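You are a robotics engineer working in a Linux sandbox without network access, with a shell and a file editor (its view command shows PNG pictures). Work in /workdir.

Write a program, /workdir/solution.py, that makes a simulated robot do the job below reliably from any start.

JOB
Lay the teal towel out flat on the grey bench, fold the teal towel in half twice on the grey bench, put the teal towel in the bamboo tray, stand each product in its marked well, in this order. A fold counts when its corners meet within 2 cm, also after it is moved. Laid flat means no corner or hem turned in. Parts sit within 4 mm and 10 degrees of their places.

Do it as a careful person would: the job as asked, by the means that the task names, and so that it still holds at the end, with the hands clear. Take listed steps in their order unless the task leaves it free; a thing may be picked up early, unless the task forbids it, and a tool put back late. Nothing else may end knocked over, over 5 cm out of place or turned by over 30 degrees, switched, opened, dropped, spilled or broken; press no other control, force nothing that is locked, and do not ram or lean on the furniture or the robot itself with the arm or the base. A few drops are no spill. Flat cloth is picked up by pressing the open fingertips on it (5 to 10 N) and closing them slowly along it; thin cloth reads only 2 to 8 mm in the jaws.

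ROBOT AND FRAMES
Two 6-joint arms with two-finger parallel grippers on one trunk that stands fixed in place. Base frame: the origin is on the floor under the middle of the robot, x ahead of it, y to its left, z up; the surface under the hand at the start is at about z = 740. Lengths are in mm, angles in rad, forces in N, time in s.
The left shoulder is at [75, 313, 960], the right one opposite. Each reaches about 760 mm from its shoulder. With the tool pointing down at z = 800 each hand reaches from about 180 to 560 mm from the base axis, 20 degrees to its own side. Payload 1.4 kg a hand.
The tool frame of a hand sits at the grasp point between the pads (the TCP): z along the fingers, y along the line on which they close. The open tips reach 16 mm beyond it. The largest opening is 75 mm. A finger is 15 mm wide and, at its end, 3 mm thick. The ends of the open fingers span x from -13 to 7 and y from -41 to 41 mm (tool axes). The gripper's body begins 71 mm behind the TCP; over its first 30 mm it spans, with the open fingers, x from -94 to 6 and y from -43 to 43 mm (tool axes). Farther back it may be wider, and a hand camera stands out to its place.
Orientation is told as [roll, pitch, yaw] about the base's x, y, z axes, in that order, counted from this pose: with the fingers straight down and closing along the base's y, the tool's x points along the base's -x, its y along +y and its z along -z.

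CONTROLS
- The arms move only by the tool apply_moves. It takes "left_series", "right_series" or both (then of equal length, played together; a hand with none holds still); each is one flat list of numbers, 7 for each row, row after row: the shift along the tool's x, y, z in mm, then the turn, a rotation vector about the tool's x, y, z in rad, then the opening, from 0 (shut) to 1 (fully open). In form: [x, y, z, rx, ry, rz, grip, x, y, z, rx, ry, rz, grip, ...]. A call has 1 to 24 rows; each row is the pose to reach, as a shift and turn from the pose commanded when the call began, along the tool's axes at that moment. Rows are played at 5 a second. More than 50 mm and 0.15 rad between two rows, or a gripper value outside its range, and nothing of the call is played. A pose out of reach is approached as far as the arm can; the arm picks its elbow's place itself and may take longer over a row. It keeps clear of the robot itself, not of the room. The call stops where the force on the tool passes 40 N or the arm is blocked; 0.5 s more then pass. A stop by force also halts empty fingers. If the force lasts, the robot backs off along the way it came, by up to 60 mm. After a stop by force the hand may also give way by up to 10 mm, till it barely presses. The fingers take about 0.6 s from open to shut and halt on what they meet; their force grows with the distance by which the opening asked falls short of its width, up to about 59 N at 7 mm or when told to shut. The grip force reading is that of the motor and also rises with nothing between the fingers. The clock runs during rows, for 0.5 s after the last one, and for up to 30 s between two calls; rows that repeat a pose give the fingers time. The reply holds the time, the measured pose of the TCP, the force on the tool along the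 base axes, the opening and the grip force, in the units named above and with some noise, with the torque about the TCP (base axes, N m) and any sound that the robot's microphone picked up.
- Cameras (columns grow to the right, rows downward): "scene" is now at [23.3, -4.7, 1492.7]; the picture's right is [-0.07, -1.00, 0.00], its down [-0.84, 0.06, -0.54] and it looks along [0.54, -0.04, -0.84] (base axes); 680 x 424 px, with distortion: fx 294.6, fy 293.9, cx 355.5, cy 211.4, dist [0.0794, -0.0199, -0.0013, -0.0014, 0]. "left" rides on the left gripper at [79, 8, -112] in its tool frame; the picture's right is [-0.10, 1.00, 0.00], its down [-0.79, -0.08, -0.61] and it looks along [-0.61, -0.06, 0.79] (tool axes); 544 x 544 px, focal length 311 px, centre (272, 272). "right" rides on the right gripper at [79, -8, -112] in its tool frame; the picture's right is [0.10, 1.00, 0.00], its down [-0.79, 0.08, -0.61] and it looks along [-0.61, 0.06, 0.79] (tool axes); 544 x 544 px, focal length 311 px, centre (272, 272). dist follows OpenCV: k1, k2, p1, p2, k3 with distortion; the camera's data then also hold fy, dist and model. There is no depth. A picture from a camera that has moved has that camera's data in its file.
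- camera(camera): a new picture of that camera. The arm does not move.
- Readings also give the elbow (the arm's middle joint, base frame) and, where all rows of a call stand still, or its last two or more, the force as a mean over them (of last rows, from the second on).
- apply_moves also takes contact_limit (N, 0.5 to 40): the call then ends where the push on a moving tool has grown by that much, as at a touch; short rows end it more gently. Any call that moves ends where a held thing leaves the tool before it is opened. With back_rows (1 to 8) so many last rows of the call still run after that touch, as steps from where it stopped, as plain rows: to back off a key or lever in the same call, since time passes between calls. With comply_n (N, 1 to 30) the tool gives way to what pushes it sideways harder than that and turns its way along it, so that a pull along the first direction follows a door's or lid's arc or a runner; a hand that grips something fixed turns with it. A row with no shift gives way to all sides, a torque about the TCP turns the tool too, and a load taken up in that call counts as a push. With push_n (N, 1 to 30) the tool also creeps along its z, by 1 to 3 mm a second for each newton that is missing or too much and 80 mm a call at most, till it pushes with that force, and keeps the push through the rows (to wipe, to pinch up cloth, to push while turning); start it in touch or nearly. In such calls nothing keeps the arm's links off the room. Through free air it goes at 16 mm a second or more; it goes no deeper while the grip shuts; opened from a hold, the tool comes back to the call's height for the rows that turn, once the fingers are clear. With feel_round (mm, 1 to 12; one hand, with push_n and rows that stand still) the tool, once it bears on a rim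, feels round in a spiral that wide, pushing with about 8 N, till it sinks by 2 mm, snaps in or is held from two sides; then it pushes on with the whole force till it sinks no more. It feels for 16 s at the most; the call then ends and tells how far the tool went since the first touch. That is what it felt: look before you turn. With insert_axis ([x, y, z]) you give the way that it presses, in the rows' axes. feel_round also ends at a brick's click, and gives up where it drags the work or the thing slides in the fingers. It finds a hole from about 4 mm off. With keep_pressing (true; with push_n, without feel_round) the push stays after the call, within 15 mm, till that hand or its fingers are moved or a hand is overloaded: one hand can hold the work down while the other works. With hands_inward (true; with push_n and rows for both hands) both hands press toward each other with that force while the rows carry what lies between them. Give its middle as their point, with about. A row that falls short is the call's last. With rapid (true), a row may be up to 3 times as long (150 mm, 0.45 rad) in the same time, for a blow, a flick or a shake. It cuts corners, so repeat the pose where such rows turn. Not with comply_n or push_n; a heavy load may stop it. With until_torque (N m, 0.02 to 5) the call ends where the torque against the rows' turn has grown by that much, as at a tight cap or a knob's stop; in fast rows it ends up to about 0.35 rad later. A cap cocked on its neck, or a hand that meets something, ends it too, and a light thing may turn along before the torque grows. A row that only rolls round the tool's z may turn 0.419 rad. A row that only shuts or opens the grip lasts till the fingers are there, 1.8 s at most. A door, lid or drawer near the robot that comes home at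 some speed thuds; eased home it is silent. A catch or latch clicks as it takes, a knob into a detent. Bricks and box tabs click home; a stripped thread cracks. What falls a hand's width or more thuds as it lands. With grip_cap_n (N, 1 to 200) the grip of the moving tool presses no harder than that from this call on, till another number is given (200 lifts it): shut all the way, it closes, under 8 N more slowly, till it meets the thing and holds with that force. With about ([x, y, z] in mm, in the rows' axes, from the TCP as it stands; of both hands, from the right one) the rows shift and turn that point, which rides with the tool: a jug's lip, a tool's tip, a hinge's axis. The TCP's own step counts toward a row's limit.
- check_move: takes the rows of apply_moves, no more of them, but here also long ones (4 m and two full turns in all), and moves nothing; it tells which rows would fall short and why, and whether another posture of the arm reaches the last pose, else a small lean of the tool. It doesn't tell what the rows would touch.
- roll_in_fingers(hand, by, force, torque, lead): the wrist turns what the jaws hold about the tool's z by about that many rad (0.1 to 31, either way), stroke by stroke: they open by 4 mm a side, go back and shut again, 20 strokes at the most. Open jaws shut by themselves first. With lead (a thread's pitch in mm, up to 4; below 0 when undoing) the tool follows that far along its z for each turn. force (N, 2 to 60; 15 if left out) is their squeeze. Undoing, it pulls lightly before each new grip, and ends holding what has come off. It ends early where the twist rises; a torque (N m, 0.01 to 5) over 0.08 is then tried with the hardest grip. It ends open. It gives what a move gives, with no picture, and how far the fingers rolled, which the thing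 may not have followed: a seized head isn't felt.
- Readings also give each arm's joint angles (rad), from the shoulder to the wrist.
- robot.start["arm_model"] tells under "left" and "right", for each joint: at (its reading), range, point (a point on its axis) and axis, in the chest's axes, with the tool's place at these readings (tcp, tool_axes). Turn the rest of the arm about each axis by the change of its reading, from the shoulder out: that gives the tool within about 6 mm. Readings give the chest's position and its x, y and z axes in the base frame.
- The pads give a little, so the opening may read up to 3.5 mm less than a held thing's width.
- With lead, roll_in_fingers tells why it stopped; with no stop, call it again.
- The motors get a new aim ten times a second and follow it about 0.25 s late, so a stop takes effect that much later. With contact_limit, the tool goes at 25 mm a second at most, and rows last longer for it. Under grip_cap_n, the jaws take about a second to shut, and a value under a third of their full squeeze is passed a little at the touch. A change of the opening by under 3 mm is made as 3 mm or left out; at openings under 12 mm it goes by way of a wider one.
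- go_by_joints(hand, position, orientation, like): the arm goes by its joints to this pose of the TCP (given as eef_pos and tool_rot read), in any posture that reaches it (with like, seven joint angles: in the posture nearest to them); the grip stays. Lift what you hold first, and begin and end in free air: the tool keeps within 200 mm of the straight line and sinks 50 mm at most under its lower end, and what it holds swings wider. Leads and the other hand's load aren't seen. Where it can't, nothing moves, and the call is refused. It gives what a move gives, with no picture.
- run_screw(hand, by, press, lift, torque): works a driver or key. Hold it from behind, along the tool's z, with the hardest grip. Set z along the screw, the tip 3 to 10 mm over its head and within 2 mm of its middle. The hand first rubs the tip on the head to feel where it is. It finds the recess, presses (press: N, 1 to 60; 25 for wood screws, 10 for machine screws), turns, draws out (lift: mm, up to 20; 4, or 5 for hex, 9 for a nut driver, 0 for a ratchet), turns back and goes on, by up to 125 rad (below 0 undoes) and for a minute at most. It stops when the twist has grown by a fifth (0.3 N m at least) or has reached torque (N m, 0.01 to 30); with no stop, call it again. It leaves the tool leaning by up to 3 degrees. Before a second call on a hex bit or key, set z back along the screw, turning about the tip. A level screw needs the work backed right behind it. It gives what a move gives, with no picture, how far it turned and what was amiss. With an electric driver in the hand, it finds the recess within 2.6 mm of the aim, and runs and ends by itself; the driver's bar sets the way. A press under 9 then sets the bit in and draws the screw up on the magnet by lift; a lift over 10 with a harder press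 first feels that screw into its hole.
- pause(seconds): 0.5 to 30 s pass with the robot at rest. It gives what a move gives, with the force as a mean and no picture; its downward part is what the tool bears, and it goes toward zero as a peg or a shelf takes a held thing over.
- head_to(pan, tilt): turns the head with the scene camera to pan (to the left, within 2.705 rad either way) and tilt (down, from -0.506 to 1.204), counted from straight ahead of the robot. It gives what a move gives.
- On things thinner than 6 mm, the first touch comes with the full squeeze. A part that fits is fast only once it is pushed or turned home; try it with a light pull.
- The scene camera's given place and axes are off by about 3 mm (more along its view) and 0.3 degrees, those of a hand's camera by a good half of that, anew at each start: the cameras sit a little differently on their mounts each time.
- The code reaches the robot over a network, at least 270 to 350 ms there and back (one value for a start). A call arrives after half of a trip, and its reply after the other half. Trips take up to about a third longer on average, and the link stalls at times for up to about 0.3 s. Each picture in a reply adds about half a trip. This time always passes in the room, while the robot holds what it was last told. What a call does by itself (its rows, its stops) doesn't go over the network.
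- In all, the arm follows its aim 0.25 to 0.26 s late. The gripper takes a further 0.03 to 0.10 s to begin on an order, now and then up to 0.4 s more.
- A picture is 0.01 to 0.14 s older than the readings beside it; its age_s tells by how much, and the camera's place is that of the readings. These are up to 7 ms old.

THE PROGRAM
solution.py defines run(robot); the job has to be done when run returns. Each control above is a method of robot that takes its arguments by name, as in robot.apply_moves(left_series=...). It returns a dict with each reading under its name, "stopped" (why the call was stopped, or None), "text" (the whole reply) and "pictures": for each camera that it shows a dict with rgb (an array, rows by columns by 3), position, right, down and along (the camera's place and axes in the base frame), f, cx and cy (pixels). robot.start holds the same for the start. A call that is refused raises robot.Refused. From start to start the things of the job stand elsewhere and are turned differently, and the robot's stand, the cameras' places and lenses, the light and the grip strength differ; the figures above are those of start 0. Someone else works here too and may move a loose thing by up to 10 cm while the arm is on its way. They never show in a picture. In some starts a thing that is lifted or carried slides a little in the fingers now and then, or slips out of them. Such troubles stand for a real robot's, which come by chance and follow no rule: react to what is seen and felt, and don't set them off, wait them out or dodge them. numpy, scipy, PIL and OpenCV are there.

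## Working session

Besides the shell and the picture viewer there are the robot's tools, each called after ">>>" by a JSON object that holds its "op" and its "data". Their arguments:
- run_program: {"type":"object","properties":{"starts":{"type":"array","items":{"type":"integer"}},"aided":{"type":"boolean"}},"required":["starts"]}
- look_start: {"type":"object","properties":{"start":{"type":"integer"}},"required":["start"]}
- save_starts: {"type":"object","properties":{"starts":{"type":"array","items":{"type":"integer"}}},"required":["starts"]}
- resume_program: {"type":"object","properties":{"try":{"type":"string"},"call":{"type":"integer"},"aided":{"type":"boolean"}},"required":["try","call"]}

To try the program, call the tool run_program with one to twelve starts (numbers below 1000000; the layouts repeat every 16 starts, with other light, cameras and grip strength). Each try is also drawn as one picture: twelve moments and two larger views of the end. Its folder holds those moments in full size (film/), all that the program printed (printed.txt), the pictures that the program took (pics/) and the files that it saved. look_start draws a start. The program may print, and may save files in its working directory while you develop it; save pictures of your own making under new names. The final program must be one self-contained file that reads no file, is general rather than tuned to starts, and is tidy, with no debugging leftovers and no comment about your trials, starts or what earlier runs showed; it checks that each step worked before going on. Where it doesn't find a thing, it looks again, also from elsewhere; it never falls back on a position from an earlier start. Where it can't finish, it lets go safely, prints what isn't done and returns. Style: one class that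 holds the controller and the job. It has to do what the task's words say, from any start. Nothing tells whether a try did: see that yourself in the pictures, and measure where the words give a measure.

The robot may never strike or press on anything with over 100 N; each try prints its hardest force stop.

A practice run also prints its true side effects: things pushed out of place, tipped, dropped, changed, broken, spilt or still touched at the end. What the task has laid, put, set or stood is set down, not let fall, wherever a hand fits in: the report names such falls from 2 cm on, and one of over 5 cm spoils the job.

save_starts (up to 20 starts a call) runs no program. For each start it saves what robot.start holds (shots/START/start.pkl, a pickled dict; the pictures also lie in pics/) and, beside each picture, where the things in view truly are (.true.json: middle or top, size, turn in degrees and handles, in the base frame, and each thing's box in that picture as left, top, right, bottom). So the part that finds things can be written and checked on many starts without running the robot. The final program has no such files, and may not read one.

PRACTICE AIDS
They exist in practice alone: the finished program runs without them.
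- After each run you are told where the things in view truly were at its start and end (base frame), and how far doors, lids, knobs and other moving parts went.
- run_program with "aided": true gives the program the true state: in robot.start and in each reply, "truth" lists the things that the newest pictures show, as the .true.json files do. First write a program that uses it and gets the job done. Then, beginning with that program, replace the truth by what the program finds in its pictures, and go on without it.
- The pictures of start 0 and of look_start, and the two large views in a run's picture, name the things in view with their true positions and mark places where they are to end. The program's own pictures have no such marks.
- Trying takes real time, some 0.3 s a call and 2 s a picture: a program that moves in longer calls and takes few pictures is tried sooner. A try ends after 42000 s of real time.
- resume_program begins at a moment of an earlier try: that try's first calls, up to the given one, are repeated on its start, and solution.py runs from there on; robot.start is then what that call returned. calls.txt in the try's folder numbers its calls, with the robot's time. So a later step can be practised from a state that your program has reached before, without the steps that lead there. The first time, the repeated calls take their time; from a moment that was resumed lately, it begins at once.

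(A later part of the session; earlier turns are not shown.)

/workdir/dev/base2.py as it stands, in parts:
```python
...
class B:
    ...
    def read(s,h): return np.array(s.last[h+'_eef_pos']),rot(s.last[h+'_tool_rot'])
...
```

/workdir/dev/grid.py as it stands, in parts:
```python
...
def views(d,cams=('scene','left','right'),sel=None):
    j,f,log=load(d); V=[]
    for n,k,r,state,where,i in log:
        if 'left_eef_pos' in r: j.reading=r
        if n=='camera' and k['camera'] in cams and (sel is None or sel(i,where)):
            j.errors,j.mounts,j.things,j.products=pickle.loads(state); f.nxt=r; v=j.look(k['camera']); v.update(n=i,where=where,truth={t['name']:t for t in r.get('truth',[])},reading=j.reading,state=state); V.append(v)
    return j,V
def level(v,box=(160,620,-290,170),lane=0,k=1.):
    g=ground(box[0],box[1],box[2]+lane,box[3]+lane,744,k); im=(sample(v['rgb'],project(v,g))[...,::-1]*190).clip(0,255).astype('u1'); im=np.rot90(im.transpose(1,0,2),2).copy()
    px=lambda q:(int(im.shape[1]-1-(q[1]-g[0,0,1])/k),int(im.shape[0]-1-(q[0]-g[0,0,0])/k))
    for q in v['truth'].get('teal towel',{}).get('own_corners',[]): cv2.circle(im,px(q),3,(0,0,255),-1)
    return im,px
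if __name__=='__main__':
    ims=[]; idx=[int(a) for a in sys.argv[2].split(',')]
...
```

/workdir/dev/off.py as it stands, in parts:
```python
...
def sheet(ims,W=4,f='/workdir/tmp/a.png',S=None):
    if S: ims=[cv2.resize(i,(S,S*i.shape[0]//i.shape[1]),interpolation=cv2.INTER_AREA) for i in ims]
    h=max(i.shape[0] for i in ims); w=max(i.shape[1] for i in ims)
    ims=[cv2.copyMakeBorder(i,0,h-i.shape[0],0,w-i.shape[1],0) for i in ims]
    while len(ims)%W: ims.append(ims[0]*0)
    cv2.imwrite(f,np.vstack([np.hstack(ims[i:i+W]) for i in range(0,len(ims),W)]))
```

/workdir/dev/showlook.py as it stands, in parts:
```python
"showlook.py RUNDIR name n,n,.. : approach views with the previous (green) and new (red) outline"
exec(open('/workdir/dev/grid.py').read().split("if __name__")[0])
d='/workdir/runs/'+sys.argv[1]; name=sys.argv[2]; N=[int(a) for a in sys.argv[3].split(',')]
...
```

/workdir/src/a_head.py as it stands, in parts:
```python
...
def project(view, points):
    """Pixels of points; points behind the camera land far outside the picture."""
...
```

>>> {"op": "run_program", "data": {"starts": [16,17,18,19,20,21,22,25,27,29,30,31], "aided": true}}

```text
start 16: the program ran to its end; ended at 304 s after 137 calls; force stops 0; side effects: none; picture: runs/062_start16/film.png
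truly, at the start (base frame, mm): teal towel middle [404.0, 1.0, 758.0], its own corners [[280.0, -23.0, 743.0], [403.0, -98.0, 743.0], [526.0, -28.0, 743.0], [370.0, 110.0, 743.0]], 35% lying open; grey bench top [600.0, -55.0, 740.0], turned -90.0 degrees; facial tray top [399.0, -414.0, 745.0], turned -112.0 degrees; facial caddy middle [657.0, 210.0, 750.0], turned 38.0 degrees; small cleanser bottle middle [472.0, 266.0, 792.0], turned -85.0 degrees; small toner bottle middle [478.0, 199.0, 788.0], turned -85.0 degrees; small serum bottle middle [467.0, 334.0, 781.0], turned -85.0 degrees; small mask jar middle [410.0, 193.0, 769.0], turned -85.0 degrees; small cream jar middle [399.0, 329.0, 768.0], turned -85.0 degrees; small eye gel vial middle [405.0, 261.0, 776.0], turned -85.0 degrees; goods board middle [439.0, 264.0, 744.0], turned -85.0 degrees
truly, at the end (base frame, mm): teal towel middle [389.0, -425.0, 757.0], its own corners [[355.0, -332.0, 748.0], [344.0, -331.0, 753.0], [342.0, -325.0, 758.0], [365.0, -323.0, 764.0]], 28% lying open; grey bench top [600.0, -55.0, 740.0], turned -90.0 degrees; facial tray top [399.0, -414.0, 745.0], turned -112.0 degrees; facial caddy middle [657.0, 210.0, 750.0], turned 38.0 degrees; small cleanser bottle middle [472.0, 266.0, 792.0], turned -85.0 degrees; small toner bottle middle [478.0, 199.0, 788.0], turned -85.0 degrees; small serum bottle middle [467.0, 334.0, 781.0], turned -85.0 degrees; small mask jar middle [410.0, 193.0, 769.0], turned -85.0 degrees; small cream jar middle [399.0, 329.0, 768.0], turned -85.0 degrees; small eye gel vial middle [405.0, 261.0, 776.0], turned -85.0 degrees; bamboo tray middle [399.0, -414.0, 751.0], turned -112.0 degrees; goods board middle [439.0, 264.0, 744.0], turned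 -85.0 degrees
1.0 119 | f1 [[6,-2],[-8,6]] | turned [[5,-3],[-7,6]] | f2 [[8,-2],[13,-3],[-10,-14]] 26 | stroked [[9,-3],[13,-1],[-7,2]] 20 | tray [[10,-4],[15,1],[-5,12]] 23 |

start 17: the program ran to its end; ended at 297 s after 132 calls; force stops 0; side effects: none; picture: runs/062_start17/film.png
truly, at the start (base frame, mm): teal towel middle [404.0, 1.0, 758.0], its own corners [[280.0, -23.0, 743.0], [403.0, -98.0, 743.0], [526.0, -28.0, 743.0], [370.0, 110.0, 743.0]], 35% lying open; grey bench top [600.0, -55.0, 740.0], turned -90.0 degrees; facial tray top [405.0, -368.0, 745.0], turned -71.0 degrees; facial caddy middle [634.0, 233.0, 750.0], turned 106.0 degrees; small cleanser bottle middle [462.0, 247.0, 792.0], turned -90.0 degrees; small toner bottle middle [463.0, 179.0, 788.0], turned -90.0 degrees; small serum bottle middle [461.0, 315.0, 781.0], turned -90.0 degrees; small mask jar middle [395.0, 178.0, 769.0], turned -90.0 degrees; small cream jar middle [393.0, 314.0, 768.0], turned -90.0 degrees; small eye gel vial middle [394.0, 246.0, 776.0], turned -90.0 degrees; goods board middle [428.0, 247.0, 744.0], turned -90.0 degrees; bamboo tray middle [405.0, -368.0, 751.0], turned -71.0 degrees
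truly, at the end (base frame, mm): teal towel middle [400.0, -372.0, 758.0], its own corners [[304.0, -315.0, 750.0], [304.0, -339.0, 755.0], [300.0, -336.0, 762.0], [317.0, -319.0, 765.0]], 27% lying open; grey bench top [600.0, -55.0, 740.0], turned -90.0 degrees; facial tray top [405.0, -368.0, 745.0], turned -71.0 degrees; facial caddy middle [634.0, 233.0, 750.0], turned 106.0 degrees; small cleanser bottle middle [462.0, 247.0, 792.0], turned -90.0 degrees; small toner bottle middle [463.0, 179.0, 788.0], turned -90.0 degrees; small serum bottle middle [461.0, 315.0, 781.0], turned -90.0 degrees; small mask jar middle [395.0, 178.0, 769.0], turned -90.0 degrees; small cream jar middle [393.0, 314.0, 768.0], turned -90.0 degrees; small eye gel vial middle [394.0, 246.0, 776.0], turned -90.0 degrees; bamboo tray middle [405.0, -368.0, 751.0], turned -71.0 degrees; goods board middle [428.0, 247.0, 744.0], turned -90.0 degrees
0.98 106 | f1 [[6,-4],[-5,4]] | turned [[6,-3],[-5,5]] | f2 [[8,-1],[8,3],[-15,-10]] 26 | stroked [[8,-2],[10,2],[-11,9]] 22 | tray [[6,-23],[9,-19],[-12,-7]] 24 |

start 18: the program ran to its end; ended at 289 s after 128 calls; force stops 0; side effects: none; picture: runs/062_start18/film.png
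truly, at the start (base frame, mm): teal towel middle [404.0, 1.0, 758.0], its own corners [[280.0, -23.0, 743.0], [403.0, -98.0, 743.0], [526.0, -28.0, 743.0], [370.0, 110.0, 743.0]], 35% lying open; grey bench top [600.0, -55.0, 740.0], turned -90.0 degrees; facial tray top [350.0, -352.0, 745.0], turned -75.0 degrees; facial caddy middle [654.0, 155.0, 750.0], turned 75.0 degrees; small cleanser bottle middle [466.0, 233.0, 792.0], turned -92.0 degrees; small toner bottle middle [464.0, 165.0, 788.0], turned -92.0 degrees; small serum bottle middle [467.0, 301.0, 781.0], turned -92.0 degrees; small mask jar middle [396.0, 167.0, 769.0], turned -92.0 degrees; small cream jar middle [399.0, 303.0, 768.0], turned -92.0 degrees; small eye gel vial middle [398.0, 235.0, 776.0], turned -92.0 degrees; bamboo tray middle [350.0, -352.0, 751.0], turned -75.0 degrees; goods board middle [432.0, 234.0, 744.0], turned -92.0 degrees
truly, at the end (base frame, mm): teal towel middle [347.0, -356.0, 758.0], its own corners [[248.0, -321.0, 749.0], [247.0, -322.0, 755.0], [246.0, -322.0, 761.0], [264.0, -293.0, 767.0]], 27% lying open; grey bench top [600.0, -55.0, 740.0], turned -90.0 degrees; facial tray top [350.0, -352.0, 745.0], turned -75.0 degrees; facial caddy middle [654.0, 155.0, 750.0], turned 75.0 degrees; small cleanser bottle middle [466.0, 233.0, 792.0], turned -92.0 degrees; small toner bottle middle [464.0, 165.0, 788.0], turned -92.0 degrees; small serum bottle middle [467.0, 301.0, 781.0], turned -92.0 degrees; small mask jar middle [396.0, 167.0, 769.0], turned -92.0 degrees; small cream jar middle [399.0, 303.0, 768.0], turned -92.0 degrees; small eye gel vial middle [398.0, 235.0, 776.0], turned -92.0 degrees; bamboo tray middle [350.0, -352.0, 751.0], turned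 -75.0 degrees; goods board middle [432.0, 234.0, 744.0], turned -92.0 degrees
0.98 99 | f1 [[-2,-3],[-13,0]] | turned [[-3,-2],[-11,-1]] | f2 [[0,-2],[-2,-4],[-24,5]] 25 | stroked [[1,-1],[2,-3],[-21,14]] 28 | tray [[1,-1],[2,0],[-26,20]] 34 |

start 19: the program ran to its end; ended at 916 s after 327 calls; force stops 0; side effects: none; picture: runs/062_start19/film.png
truly, at the start (base frame, mm): teal towel middle [404.0, 1.0, 758.0], its own corners [[280.0, -23.0, 743.0], [403.0, -98.0, 743.0], [526.0, -28.0, 743.0], [370.0, 110.0, 743.0]], 35% lying open; grey bench top [600.0, -55.0, 740.0], turned -90.0 degrees; facial tray top [434.0, -433.0, 745.0], turned -121.0 degrees; facial caddy middle [640.0, 126.0, 750.0], turned -130.0 degrees; small cleanser bottle middle [474.0, 276.0, 792.0], turned -84.0 degrees; small toner bottle middle [482.0, 208.0, 788.0], turned -84.0 degrees; small serum bottle middle [467.0, 344.0, 781.0], turned -84.0 degrees; small mask jar middle [414.0, 201.0, 769.0], turned -84.0 degrees; small cream jar middle [399.0, 336.0, 768.0], turned -84.0 degrees; small eye gel vial middle [407.0, 268.0, 776.0], turned -84.0 degrees; goods board middle [441.0, 272.0, 744.0], turned -84.0 degrees
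truly, at the end (base frame, mm): teal towel middle [391.0, -189.0, 759.0], its own corners [[436.0, -97.0, 743.0], [476.0, -158.0, 752.0], [380.0, -71.0, 784.0], [275.0, -319.0, 760.0]], 34% lying open; grey bench top [600.0, -55.0, 740.0], turned -90.0 degrees; facial tray top [434.0, -433.0, 745.0], turned -121.0 degrees; facial caddy middle [640.0, 126.0, 750.0], turned -130.0 degrees; small cleanser bottle middle [474.0, 276.0, 792.0], turned -84.0 degrees; small toner bottle middle [482.0, 208.0, 788.0], turned -84.0 degrees; small serum bottle middle [467.0, 344.0, 781.0], turned -84.0 degrees; small mask jar middle [414.0, 201.0, 769.0], turned -84.0 degrees; small cream jar middle [399.0, 336.0, 768.0], turned -84.0 degrees; small eye gel vial middle [407.0, 268.0, 776.0], turned -84.0 degrees; bamboo tray middle [434.0, -433.0, 751.0], turned -121.0 degrees; goods board middle [441.0, 272.0, 744.0], turned -84.0 degrees
EXC Unfinished("the towel won't lie flat")

start 20: the program ran to its end; ended at 289 s after 128 calls; force stops 0; side effects: none; picture: runs/062_start20/film.png
truly, at the start (base frame, mm): teal towel middle [404.0, 1.0, 758.0], its own corners [[280.0, -23.0, 743.0], [403.0, -98.0, 743.0], [526.0, -28.0, 743.0], [370.0, 110.0, 743.0]], 35% lying open; grey bench top [600.0, -55.0, 740.0], turned -90.0 degrees; facial tray top [365.0, -434.0, 745.0], turned -77.0 degrees; facial caddy middle [647.0, 181.0, 750.0], turned 169.0 degrees; small cleanser bottle middle [468.0, 219.0, 792.0], turned -97.0 degrees; small toner bottle middle [460.0, 152.0, 788.0], turned -97.0 degrees; small serum bottle middle [477.0, 287.0, 781.0], turned -97.0 degrees; small mask jar middle [392.0, 160.0, 769.0], turned -97.0 degrees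; small cream jar middle [409.0, 295.0, 768.0], turned -97.0 degrees; small eye gel vial middle [401.0, 228.0, 776.0], turned -97.0 degrees; goods board middle [435.0, 224.0, 744.0], turned -97.0 degrees
truly, at the end (base frame, mm): teal towel middle [371.0, -437.0, 757.0], its own corners [[279.0, -385.0, 750.0], [274.0, -393.0, 754.0], [273.0, -392.0, 759.0], [290.0, -374.0, 765.0]], 27% lying open; grey bench top [600.0, -55.0, 740.0], turned -90.0 degrees; facial tray top [365.0, -434.0, 745.0], turned -77.0 degrees; facial caddy middle [647.0, 181.0, 750.0], turned 169.0 degrees; small cleanser bottle middle [468.0, 219.0, 792.0], turned -97.0 degrees; small toner bottle middle [460.0, 152.0, 788.0], turned -97.0 degrees; small serum bottle middle [477.0, 287.0, 781.0], turned -97.0 degrees; small mask jar middle [392.0, 160.0, 769.0], turned -97.0 degrees; small cream jar middle [409.0, 295.0, 768.0], turned -97.0 degrees; small eye gel vial middle [401.0, 228.0, 776.0], turned -97.0 degrees; bamboo tray middle [365.0, -434.0, 751.0], turned -77.0 degrees; goods board middle [435.0, 224.0, 744.0], turned -97.0 degrees
1.0 102 | f1 [[8,-3],[-8,7]] | turned [[8,-3],[-6,7]] | f2 [[9,-2],[6,-6],[-15,-11]] 26 | stroked [[8,-3],[8,-4],[-13,7]] 23 | tray [[7,-6],[8,-5],[-14,8]] 24 |

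start 21: the program ran to its end; ended at 282 s after 127 calls; force stops 0; side effects: none; picture: runs/062_start21/film.png
truly, at the start (base frame, mm): teal towel middle [404.0, 1.0, 758.0], its own corners [[280.0, -23.0, 743.0], [403.0, -98.0, 743.0], [526.0, -28.0, 743.0], [370.0, 110.0, 743.0]], 35% lying open; grey bench top [600.0, -55.0, 740.0], turned -90.0 degrees; facial tray top [400.0, -438.0, 745.0], turned -100.0 degrees; facial caddy middle [677.0, 196.0, 750.0], turned 147.0 degrees; small cleanser bottle middle [485.0, 214.0, 792.0], turned -98.0 degrees; small toner bottle middle [476.0, 147.0, 788.0], turned -98.0 degrees; small serum bottle middle [495.0, 282.0, 781.0], turned -98.0 degrees; small mask jar middle [408.0, 157.0, 769.0], turned -98.0 degrees; small cream jar middle [427.0, 291.0, 768.0], turned -98.0 degrees; small eye gel vial middle [418.0, 224.0, 776.0], turned -98.0 degrees; goods board middle [452.0, 219.0, 744.0], turned -98.0 degrees; bamboo tray middle [400.0, -438.0, 751.0], turned -100.0 degrees
truly, at the end (base frame, mm): teal towel middle [398.0, -443.0, 757.0], its own corners [[330.0, -368.0, 749.0], [324.0, -367.0, 755.0], [319.0, -365.0, 761.0], [339.0, -358.0, 768.0]], 27% lying open; grey bench top [600.0, -55.0, 740.0], turned -90.0 degrees; facial tray top [400.0, -438.0, 745.0], turned -100.0 degrees; facial caddy middle [677.0, 196.0, 750.0], turned 147.0 degrees; small cleanser bottle middle [485.0, 214.0, 792.0], turned -98.0 degrees; small toner bottle middle [465.0, 143.0, 788.0], turned -101.0 degrees; small serum bottle middle [495.0, 282.0, 781.0], turned -98.0 degrees; small mask jar middle [408.0, 157.0, 769.0], turned -98.0 degrees; small cream jar middle [427.0, 291.0, 768.0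], turned -98.0 degrees; small eye gel vial middle [418.0, 224.0, 776.0], turned -98.0 degrees; bamboo tray middle [400.0, -438.0, 751.0], turned -100.0 degrees; goods board middle [451.0, 219.0, 744.0], turned -98.0 degrees
0.97 87 | f1 [[6,1],[-6,3]] | turned [[6,1],[-6,3]] | f2 [[6,3],[10,3],[-4,-2]] 14 | stroked [[5,3],[10,3],[-3,8]] 13 | tray [[6,1],[11,2],[-8,10]] 21 |

start 22: the program ran to its end; ended at 306 s after 134 calls; force stops 0; side effects: none; picture: runs/062_start22/film.png
truly, at the start (base frame, mm): teal towel middle [404.0, 1.0, 758.0], its own corners [[280.0, -23.0, 743.0], [403.0, -98.0, 743.0], [526.0, -28.0, 743.0], [370.0, 110.0, 743.0]], 35% lying open; grey bench top [600.0, -55.0, 740.0], turned -90.0 degrees; facial tray top [407.0, -379.0, 745.0], turned -73.0 degrees; facial caddy middle [656.0, 152.0, 750.0], turned 155.0 degrees; small cleanser bottle middle [472.0, 240.0, 792.0], turned -99.0 degrees; small toner bottle middle [461.0, 173.0, 788.0], turned -99.0 degrees; small serum bottle middle [482.0, 307.0, 781.0], turned -99.0 degrees; small mask jar middle [394.0, 183.0, 769.0], turned -99.0 degrees; small cream jar middle [415.0, 318.0, 768.0], turned -99.0 degrees; small eye gel vial middle [404.0, 251.0, 776.0], turned -99.0 degrees; bamboo tray middle [407.0, -379.0, 751.0], turned -73.0 degrees; goods board middle [438.0, 245.0, 744.0], turned -99.0 degrees
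truly, at the end (base frame, mm): teal towel middle [413.0, -383.0, 757.0], its own corners [[319.0, -336.0, 749.0], [316.0, -345.0, 754.0], [315.0, -341.0, 761.0], [327.0, -332.0, 767.0]], 27% lying open; grey bench top [600.0, -55.0, 740.0], turned -90.0 degrees; facial tray top [407.0, -379.0, 745.0], turned -73.0 degrees; facial caddy middle [656.0, 152.0, 750.0], turned 155.0 degrees; small cleanser bottle middle [471.0, 240.0, 792.0], turned -99.0 degrees; small toner bottle middle [454.0, 172.0, 788.0], turned -114.0 degrees; small serum bottle middle [482.0, 308.0, 781.0], turned -99.0 degrees; small mask jar middle [394.0, 184.0, 769.0], turned -99.0 degrees; small cream jar middle [415.0, 318.0, 768.0], turned -99.0 degrees; small eye gel vial middle [404.0, 251.0, 776.0], turned -99.0 degrees; bamboo tray middle [407.0, -379.0, 751.0], turned -73.0 degrees; goods board middle [438.0, 246.0, 744.0], turned -99.0 degrees
0.99 107 | f1 [[10,1],[-9,13]] | turned [[8,1],[-11,14]] | f2 [[8,1],[4,1],[-6,-13]] 20 | stroked [[8,1],[6,5],[-5,8]] 14 | tray [[6,-7],[6,-3],[-9,1]] 17 |

start 25: the program ran to its end; ended at 290 s after 129 calls; force stops 0; side effects: none; picture: runs/062_start25/film.png
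truly, at the start (base frame, mm): teal towel middle [404.0, -49.0, 758.0], its own corners [[280.0, -73.0, 743.0], [403.0, -148.0, 743.0], [526.0, -78.0, 743.0], [370.0, 60.0, 743.0]], 35% lying open; grey bench top [600.0, -105.0, 740.0], turned -90.0 degrees; facial tray top [383.0, -418.0, 745.0], turned -87.0 degrees; facial caddy middle [637.0, 104.0, 750.0], turned -6.0 degrees; small cleanser bottle middle [482.0, 204.0, 792.0], turned -89.0 degrees; small toner bottle middle [483.0, 136.0, 788.0], turned -89.0 degrees; small serum bottle middle [480.0, 272.0, 781.0], turned -89.0 degrees; small mask jar middle [415.0, 135.0, 769.0], turned -89.0 degrees; small cream jar middle [412.0, 271.0, 768.0], turned -89.0 degrees; small eye gel vial middle [414.0, 203.0, 776.0], turned -89.0 degrees; bamboo tray middle [383.0, -418.0, 751.0], turned -87.0 degrees; goods board middle [448.0, 204.0, 744.0], turned -89.0 degrees
truly, at the end (base frame, mm): teal towel middle [405.0, -428.0, 760.0], its own corners [[314.0, -348.0, 750.0], [312.0, -358.0, 755.0], [317.0, -351.0, 760.0], [493.0, -476.0, 763.0]], 28% lying open; grey bench top [600.0, -105.0, 740.0], turned -90.0 degrees; facial tray top [383.0, -418.0, 745.0], turned -87.0 degrees; facial caddy middle [637.0, 104.0, 750.0], turned -6.0 degrees; small cleanser bottle middle [482.0, 204.0, 792.0], turned -89.0 degrees; small toner bottle middle [483.0, 136.0, 788.0], turned -89.0 degrees; small serum bottle middle [480.0, 272.0, 781.0], turned -89.0 degrees; small mask jar middle [415.0, 135.0, 769.0], turned -89.0 degrees; small cream jar middle [412.0, 271.0, 768.0], turned -89.0 degrees; small eye gel vial middle [414.0, 203.0, 776.0], turned -89.0 degrees; bamboo tray middle [383.0, -418.0, 751.0],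 turned -87.0 degrees; goods board middle [448.0, 204.0, 744.0], turned -89.0 degrees
1.0 108 | f1 [[5,-9],[-13,3]] | turned [[5,-8],[-12,3]] | f2 [[6,-3],[-6,-13],[-175,-128]] 219 | stroked [[7,-2],[1,1],[-179,-135]] 228 | tray [[2,-10],[-3,-3],[-182,-123]] 220 |

start 27: the program ran to its end; ended at 298 s after 129 calls; force stops 0; side effects: none; picture: runs/062_start27/film.png
truly, at the start (base frame, mm): teal towel middle [404.0, 1.0, 758.0], its own corners [[280.0, -23.0, 743.0], [403.0, -98.0, 743.0], [526.0, -28.0, 743.0], [370.0, 110.0, 743.0]], 35% lying open; grey bench top [600.0, -55.0, 740.0], turned -90.0 degrees; facial tray top [324.0, -349.0, 745.0], turned -85.0 degrees; facial caddy middle [637.0, 149.0, 750.0], turned 8.0 degrees; small cleanser bottle middle [469.0, 241.0, 792.0], turned -84.0 degrees; small toner bottle middle [476.0, 174.0, 788.0], turned -84.0 degrees; small serum bottle middle [453.0, 383.0, 752.0], turned -172.0 degrees; small mask jar middle [408.0, 167.0, 769.0], turned -84.0 degrees; small cream jar middle [394.0, 302.0, 768.0], turned -84.0 degrees; small eye gel vial middle [401.0, 234.0, 776.0], turned -84.0 degrees; goods board middle [435.0, 238.0, 744.0], turned -84.0 degrees; bamboo tray middle [324.0, -349.0, 751.0], turned -85.0 degrees
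truly, at the end (base frame, mm): teal towel middle [325.0, -348.0, 758.0], its own corners [[245.0, -277.0, 750.0], [242.0, -287.0, 755.0], [234.0, -292.0, 757.0], [247.0, -285.0, 765.0]], 28% lying open; grey bench top [600.0, -55.0, 740.0], turned -90.0 degrees; facial tray top [324.0, -349.0, 745.0], turned -85.0 degrees; facial caddy middle [637.0, 149.0, 750.0], turned 8.0 degrees; small cleanser bottle middle [469.0, 241.0, 792.0], turned -84.0 degrees; small toner bottle middle [477.0, 174.0, 788.0], turned -86.0 degrees; small serum bottle middle [453.0, 383.0, 752.0], turned -172.0 degrees; small mask jar middle [408.0, 167.0, 769.0], turned -84.0 degrees; small cream jar middle [394.0, 302.0, 768.0], turned -84.0 degrees; small eye gel vial middle [401.0, 234.0, 776.0], turned -84.0 degrees; bamboo tray middle [324.0, -349.0, 751.0], turned -85.0 degrees; goods board middle [435.0, 238.0, 744.0], turned -84.0 degrees
0.98 110 | f1 [[3,-1],[-10,-3]] | turned [[3,1],[-10,-2]] | f2 [[4,3],[9,-5],[-2,-10]] 13 | stroked [[4,2],[10,-4],[-2,2]] 13 | tray [[4,-10],[12,-14],[-1,-8]] 18 |

start 29: the program ran to its end; ended at 289 s after 127 calls; force stops 0; side effects: none; picture: runs/062_start29/film.png
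truly, at the start (base frame, mm): teal towel middle [404.0, 101.0, 758.0], its own corners [[280.0, 77.0, 743.0], [403.0, 2.0, 743.0], [526.0, 72.0, 743.0], [370.0, 210.0, 743.0]], 35% lying open; grey bench top [600.0, 45.0, 740.0], turned -90.0 degrees; facial tray top [360.0, -261.0, 745.0], turned -110.0 degrees; facial caddy middle [668.0, 263.0, 750.0], turned 71.0 degrees; small cleanser bottle middle [466.0, 339.0, 792.0], turned -94.0 degrees; small toner bottle middle [461.0, 271.0, 788.0], turned -94.0 degrees; small serum bottle middle [471.0, 407.0, 781.0], turned -94.0 degrees; small mask jar middle [393.0, 276.0, 769.0], turned -94.0 degrees; small cream jar middle [373.0, 459.0, 764.0], turned 179.0 degrees; small eye gel vial middle [398.0, 344.0, 776.0], turned -94.0 degrees; bamboo tray middle [360.0, -261.0, 751.0], turned -110.0 degrees; goods board middle [432.0, 341.0, 744.0], turned -94.0 degrees
truly, at the end (base frame, mm): teal towel middle [352.0, -262.0, 758.0], its own corners [[307.0, -163.0, 751.0], [296.0, -179.0, 754.0], [295.0, -176.0, 760.0], [320.0, -165.0, 763.0]], 27% lying open; grey bench top [600.0, 45.0, 740.0], turned -90.0 degrees; facial tray top [360.0, -261.0, 745.0], turned -110.0 degrees; facial caddy middle [668.0, 263.0, 750.0], turned 71.0 degrees; small cleanser bottle middle [466.0, 339.0, 792.0], turned -94.0 degrees; small toner bottle middle [460.0, 271.0, 788.0], turned -90.0 degrees; small serum bottle middle [471.0, 407.0, 781.0], turned -94.0 degrees; small mask jar middle [393.0, 276.0, 769.0], turned -94.0 degrees; small cream jar middle [373.0, 459.0, 764.0], turned 179.0 degrees; small eye gel vial middle [398.0, 344.0, 776.0], turned -94.0 degrees; bamboo tray middle [360.0, -261.0, 751.0], turned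 -110.0 degrees; goods board middle [432.0, 341.0, 744.0], turned -94.0 degrees
0.97 88 | f1 [[3,-9],[-2,4]] | turned [[2,-8],[-3,2]] | f2 [[4,-8],[2,-5],[-17,-6]] 21 | stroked [[4,-7],[4,-1],[-17,11]] 28 | tray [[5,-19],[7,-16],[-13,2]] 27 |

start 30: the program ran to its end; ended at 297 s after 128 calls; force stops 0; side effects: none; picture: runs/062_start30/film.png
truly, at the start (base frame, mm): teal towel middle [404.0, 1.0, 758.0], its own corners [[280.0, -23.0, 743.0], [403.0, -98.0, 743.0], [526.0, -28.0, 743.0], [370.0, 110.0, 743.0]], 35% lying open; grey bench top [600.0, -55.0, 740.0], turned -90.0 degrees; facial tray top [448.0, -450.0, 745.0], turned -80.0 degrees; facial caddy middle [658.0, 205.0, 750.0], turned 89.0 degrees; small cleanser bottle middle [487.0, 266.0, 792.0], turned -91.0 degrees; small toner bottle middle [486.0, 198.0, 788.0], turned -91.0 degrees; small serum bottle middle [488.0, 334.0, 781.0], turned -91.0 degrees; small mask jar middle [418.0, 199.0, 769.0], turned -91.0 degrees; small cream jar middle [420.0, 335.0, 768.0], turned -91.0 degrees; small eye gel vial middle [419.0, 267.0, 776.0], turned -91.0 degrees; goods board middle [453.0, 267.0, 744.0], turned -91.0 degrees; bamboo tray middle [448.0, -450.0, 751.0], turned -80.0 degrees
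truly, at the end (base frame, mm): teal towel middle [456.0, -458.0, 757.0], its own corners [[376.0, -395.0, 748.0], [370.0, -396.0, 754.0], [363.0, -398.0, 760.0], [380.0, -387.0, 764.0]], 28% lying open; grey bench top [600.0, -55.0, 740.0], turned -90.0 degrees; facial tray top [448.0, -450.0, 745.0], turned -80.0 degrees; facial caddy middle [658.0, 205.0, 750.0], turned 89.0 degrees; small cleanser bottle middle [487.0, 266.0, 792.0], turned -91.0 degrees; small toner bottle middle [486.0, 198.0, 788.0], turned -91.0 degrees; small serum bottle middle [488.0, 334.0, 781.0], turned -91.0 degrees; small mask jar middle [418.0, 199.0, 769.0], turned -91.0 degrees; small cream jar middle [420.0, 335.0, 768.0], turned -91.0 degrees; small eye gel vial middle [419.0, 267.0, 776.0], turned -91.0 degrees; bamboo tray middle [448.0, -450.0, 751.0], turned -80.0 degrees; goods board middle [453.0, 267.0, 744.0], turned -91.0 degrees
1.0 104 | f1 [[5,-1],[-10,10]] | turned [[5,0],[-8,10]] | f2 [[6,1],[10,-5],[-7,-12]] 18 | stroked [[6,1],[12,-4],[-2,2]] 15 | tray [[6,0],[13,-1],[-5,7]] 20 |

start 31: the program ran to its end; ended at 280 s after 122 calls; force stops 0; side effects: none; picture: runs/062_start31/film.png
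truly, at the start (base frame, mm): teal towel middle [404.0, 1.0, 758.0], its own corners [[280.0, -23.0, 743.0], [403.0, -98.0, 743.0], [526.0, -28.0, 743.0], [370.0, 110.0, 743.0]], 35% lying open; grey bench top [600.0, -55.0, 740.0], turned -90.0 degrees; facial tray top [351.0, -433.0, 745.0], turned -81.0 degrees; facial caddy middle [666.0, 118.0, 750.0], turned 67.0 degrees; small cleanser bottle middle [485.0, 246.0, 792.0], turned -91.0 degrees; small toner bottle middle [484.0, 178.0, 788.0], turned -91.0 degrees; small serum bottle middle [486.0, 314.0, 781.0], turned -91.0 degrees; small mask jar middle [416.0, 179.0, 769.0], turned -91.0 degrees; small cream jar middle [418.0, 315.0, 768.0], turned -91.0 degrees; small eye gel vial middle [417.0, 247.0, 776.0], turned -91.0 degrees; bamboo tray middle [351.0, -433.0, 751.0], turned -81.0 degrees; goods board middle [451.0, 246.0, 744.0], turned -91.0 degrees
truly, at the end (base frame, mm): teal towel middle [358.0, -435.0, 758.0], its own corners [[273.0, -371.0, 750.0], [262.0, -370.0, 758.0], [359.0, -460.0, 758.0], [309.0, -365.0, 760.0]], 28% lying open; grey bench top [600.0, -55.0, 740.0], turned -90.0 degrees; facial tray top [351.0, -433.0, 745.0], turned -81.0 degrees; facial caddy middle [666.0, 118.0, 750.0], turned 67.0 degrees; small cleanser bottle middle [485.0, 246.0, 792.0], turned -91.0 degrees; small toner bottle middle [484.0, 178.0, 788.0], turned -91.0 degrees; small serum bottle middle [486.0, 314.0, 781.0], turned -91.0 degrees; small mask jar middle [414.0, 176.0, 769.0], turned -91.0 degrees; small cream jar middle [418.0, 315.0, 768.0], turned -91.0 degrees; small eye gel vial middle [417.0, 247.0, 776.0], turned -91.0 degrees; bamboo tray middle [351.0, -433.0, 751.0], turned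 -81.0 degrees; goods board middle [451.0, 246.0, 744.0], turned -91.0 degrees
0.97 91 | f1 [[9,-57],[-6,-84]] | turned [[10,-3],[-7,-87]] | nofold
f2 [[12,8],[-67,-101],[-19,-7]] 134 | stroked [[11,8],[-75,-97],[-22,12]] 135 | tray [[11,2],[-77,-97],[-36,3]] 132 |
```

```bash
cd /workdir; grep -E '^FLAT|>>' runs/062_start19/out.txt | cut -c1-150 | head -60; python3 dev/grid.py 062_start19 $(seq -s, 1 24) 6 240
```

```text
FLAT 0.333 [146. 140. 215. 142.] [False, False, False, False] [[398.0, -97.0], [276.0, -25.0]]
FLAT 0.832 [264. 314. 260. 296.] [True, True, True, True] [[239.0, -248.0], [246.0, 48.0]]
     >> ['stopped in row 9 (left hand): the held thing left the tool; the commanded pose is now the measured one']
     >> ['stopped in row 11 (left hand): the held thing left the tool; the commanded pose is now the measured one']
FLAT 0.695 [215. 309. 207. 313.] [True, True, True, True] [[304.0, -262.0], [305.0, 52.0]]
FLAT 0.655 [217. 292. 198. 313.] [True, True, True, True] [[330.0, -271.0], [322.0, 42.0]]
     >> ['stopped in row 12 (right hand): the held thing left the tool; the commanded pose is now the measured one']
FLAT 0.639 [225. 314. 177. 306.] [True, True, True, True] [[299.0, -224.0], [294.0, 82.0]]
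FLAT 0.647 [210. 307. 184. 314.] [True, True, True, True] [[326.0, -259.0], [341.0, 54.0]]
FLAT 0.676 [299. 309. 123. 315.] [True, True, True, False] [[275.0, -298.0], [223.0, 13.0]]
FLAT 0.821 [268. 299. 244. 308.] [True, True, True, True] [[270.0, -273.0], [276.0, 35.0]]
FLAT 0.52 [248. 195. 232. 166.] [False, True, False, False] [[300.0, -306.0], [270.0, -142.0]]
FLAT 0.313 [288.  84. 153. 218.] [True, True, False, True] [[292.0, -348.0], [277.0, -130.0]]
FLAT 0.239 [121. 174.  82. 162.] [False, False, True, False] [[254.0, -265.0], [336.0, -125.0]]
     >> ['stopped in row 3 (right hand): the held thing left the tool; the commanded pose is now the measured one']
FLAT 0.946 [304. 313. 286. 296.] [True, True, True, True] [[215.0, -256.0], [244.0, 38.0]]
FLAT 0.985 [311. 308. 292. 309.] [True, True, False, True] [[210.0, -260.0], [219.0, 49.0]]
FLAT 0.516 [313. 233. 291.  75.] [True, True, False, False] [[199.0, -235.0], [210.0, -161.0]]
     >> ['stopped in row 9 (right hand): the held thing left the tool; the commanded pose is now the measured one']
     >> ['stopped in row 3 (right hand): the held thing left the tool; the commanded pose is now the measured one']
     >> ["right hand out of reach, approached as far as the arm can: row 5 (row 5: the arm would meet the robot's body; short by 11.0 mm and 0.07 rad)
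     >> ["right hand out of reach, approached as far as the arm can: row 1 (row 1: the arm would meet the robot's body; short by 17.0 mm and 0.017 rad
FLAT 0.25 [192. 143. 181.  77.] [True, True, True, True] [[203.0, -266.0], [191.0, -190.0]]
FLAT 0.237 [ 98. 246.  85. 213.] [True, True, False, False] [[342.0, -241.0], [230.0, -59.0]]
     >> ['stopped in row 9 (left hand): the held thing left the tool; the commanded pose is now the measured one']
FLAT 0.621 [188. 278. 229. 265.] [True, False, True, True] [[256.0, -228.0], [241.0, 36.0]]
     >> ['stopped in row 3 (right hand): the held thing left the tool; the commanded pose is now the measured one']
FLAT 0.325 [ 27. 296. 154. 265.] [True, False, True, True] [[271.0, -315.0], [391.0, -78.0]]
FLAT 0.325 [ 27. 296. 154. 264.] [True, False, True, True] [[271.0, -314.0], [391.0, -78.0]]
FLAT 0.325 [ 27. 296. 155. 264.] [True, False, True, True] [[271.0, -315.0], [390.0, -78.0]]
```

View /workdir/tmp/a.png

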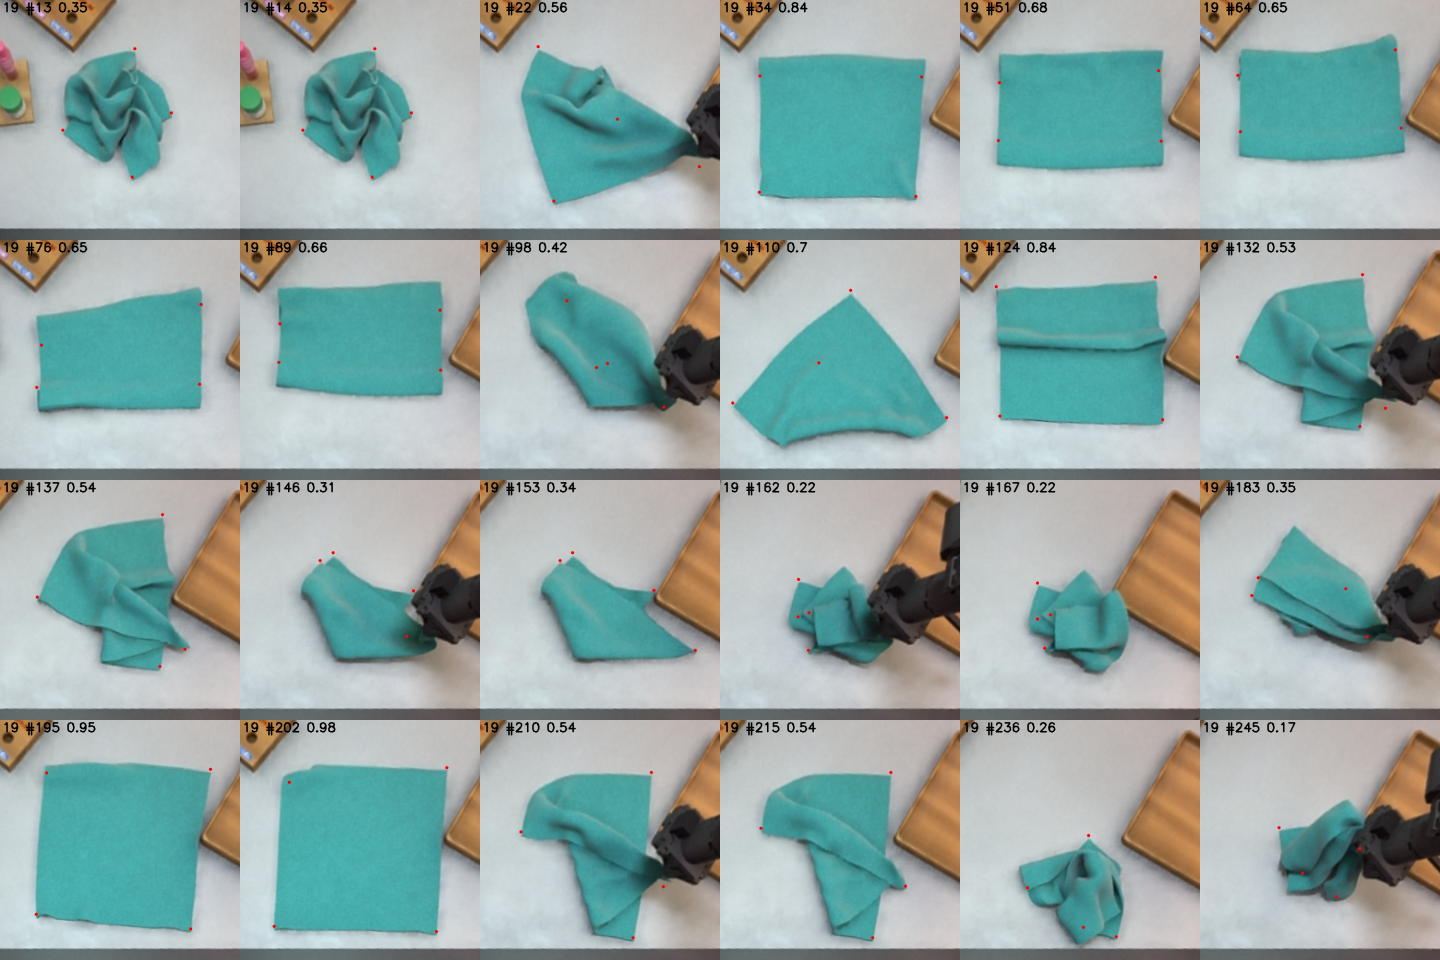

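```bash
cd /workdir; for s in 16 17 18 20 21 22 27 29 30; do echo -n "$s: "; awk '/MARK stroked/{f=1} f' runs/062_start$s/out.txt | grep -E 'pinch/take_edge/put|drape/put|rise/take_edge' | sed -E 's/.*tips (\[[^]]*\]).*err (\[[^]]*\]).*gap/\1 gap/' | tr -s ' ' | tr '\n' ';' | cut -c1-260; echo; done
cat > dev/peeks.py <<'E'
"peeks.py RUN TAG starts cols size: crops round the corner"
import sys,re
exec(open('/workdir/dev/grid.py').read().split("if __name__")[0])
def peeks(d,tag):
    ns=[int(m) for m in re.findall(r'^PEEK %s \w+ (\d+)'%tag,open(d+'/out.txt').read(),re.M)]
    return views(d,('left','right'),lambda i,w:i in ns)
if __name__=='__main__':
    ims=[]
    for s in sys.argv[3].split(','):
        j,V=peeks(f'/workdir/runs/{sys.argv[1]}_start{s}',sys.argv[2])
        for v in V:
            c=np.array(v['truth']['teal towel']['own_corners']); 
            if sys.argv[2]=='f1': c=c[np.argsort(c[:,1]*(1 if v['camera']=='right' else -1))[:2]]
            c=c[np.argsort(c[:,2])]; px=project(v,c); m=np.median(px,0).astype(int).clip(70,474); S=int(sys.argv[5]); k=S/140
            im=cv2.resize((v['rgb'][m[1]-70:m[1]+70,m[0]-70:m[0]+70,::-1]*230).clip(0,255).astype('u1'),(S,S),interpolation=cv2.INTER_CUBIC)
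            for p,col in zip(px,[(0,0,255),(0,200,255),(255,0,0),(255,0,255)]): cv2.circle(im,tuple(((p-m+70.5)*k).astype(int).tolist()),2,col,-1)
            cv2.putText(im,s,(3,16),0,.6,(0,0,0),2); ims.append(im)
    sheet(ims,int(sys.argv[4]),S=int(sys.argv[5]))
E
python3 dev/peeks.py 062 f2 16,17,18,20,21,22,27,29 6 300
```

```text
16: [356.8 -80.6 750.9] gap 13.6;[356.4 -84.1 774.7] gap 13.3;[ 435.6 -293.1 813. ] gap 12.6;[ 380.3 -463.3 769.6] gap 12.6;

17: [351.1 -69.4 750.3] gap 8.6;[346. -75.5 774.5] gap 8.3;[ 371.6 -284.5 814.3] gap 7.9;[ 415.9 -417.1 767.6] gap 7.9;

18: [350.9 -57.2 750.3] gap 9.8;[348. -58.6 775. ] gap 9.6;[ 319.2 -268. 812.5] gap 8.8;[ 355.3 -399.5 765.8] gap 8.8;

20: [342. -98.1 749.8] gap 8.6;[ 337.6 -100.3 773.8] gap 8.2;[ 338.8 -322.4 811.9] gap 8.2;[ 378.9 -479.6 767.7] gap 8.2;

21: [352.9 -95.5 746.3] gap 11.3;[352.1 -97.7 768.8] gap 11.2;[ 413.7 -306. 812.6] gap 10.4;[ 394.9 -488.8 766.2] gap 10.4;

22: [349.6 -92.9 750.4] gap 9.7;[344.5 -94. 775.2] gap 9.0;[ 378.1 -309.1 811.3] gap 8.6;[ 414.4 -428.9 768.1] gap 8.6;

27: [ 357. -122.9 749.8] gap 9.0;[ 357.6 -123.8 775.2] gap 8.6;[ 318.3 -325.8 810.7] gap 8.2;[ 328.4 -396.2 767.9] gap 8.6;

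29: [347.5 62. 753.6] gap 9.3;[342.9 57.7 776.2] gap 9.0;[ 389.2 -152.7 812.5] gap 8.6;[ 338.5 -302.5 766.8] gap 8.6;

30: [ 359.4 -100.8 753.2] gap 14.1;[ 357.5 -101.8 776.4] gap 13.8;[ 426.2 -311.5 812.7] gap 13.1;[ 460.7 -493.7 770.6] gap 13.1;
```

View /workdir/tmp/a.png

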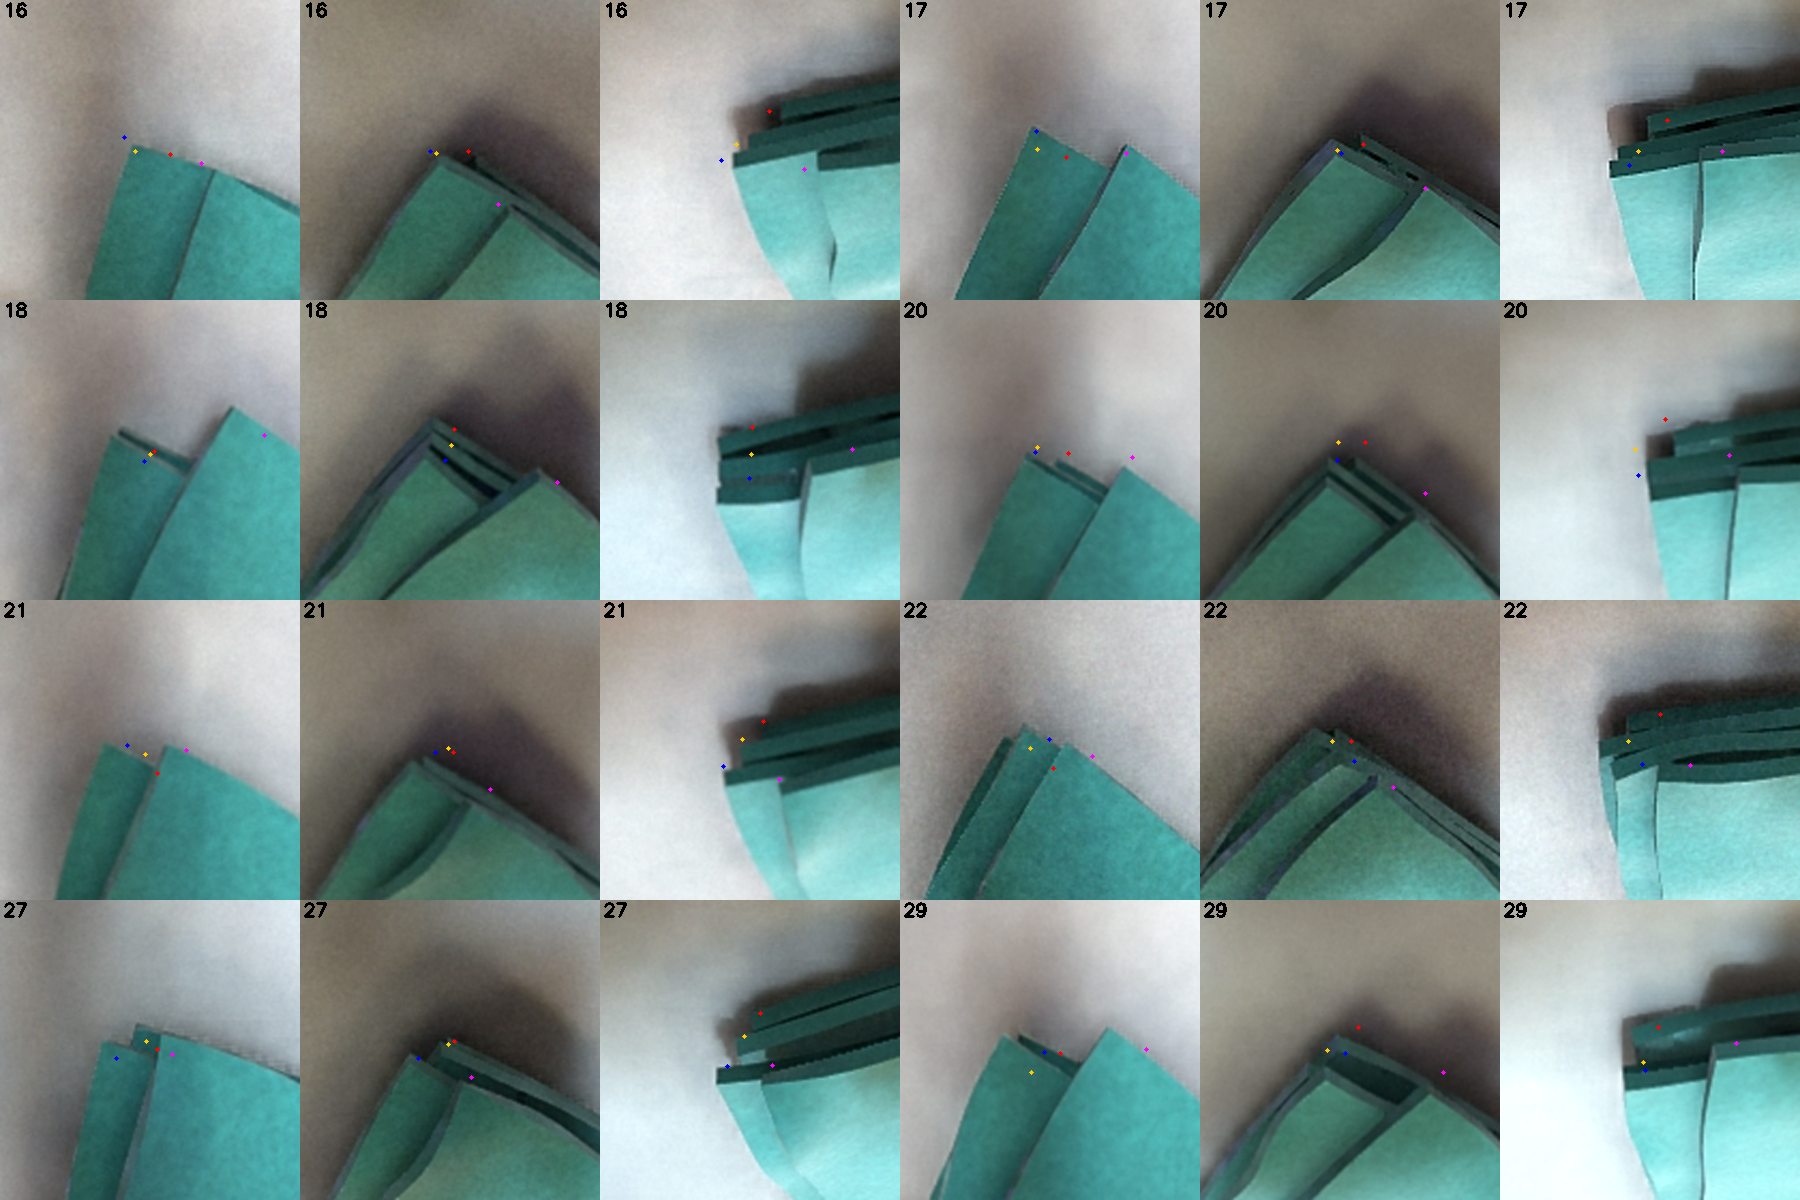

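```bash
cd /workdir; python3 dev/peeks.py 062 f1 16,17,18,22,25,29 8 220; cp tmp/a.png tmp/b.png; python3 dev/peeks.py 062 tray 16,17,18,20,21,22,25,27,29,30,31 8 220; python3 -c "
import cv2,numpy as np
cv2.imwrite('tmp/a.png',np.vstack([cv2.imread('tmp/b.png'),cv2.imread('tmp/a.png')]))"
```

```text
(no output)
```

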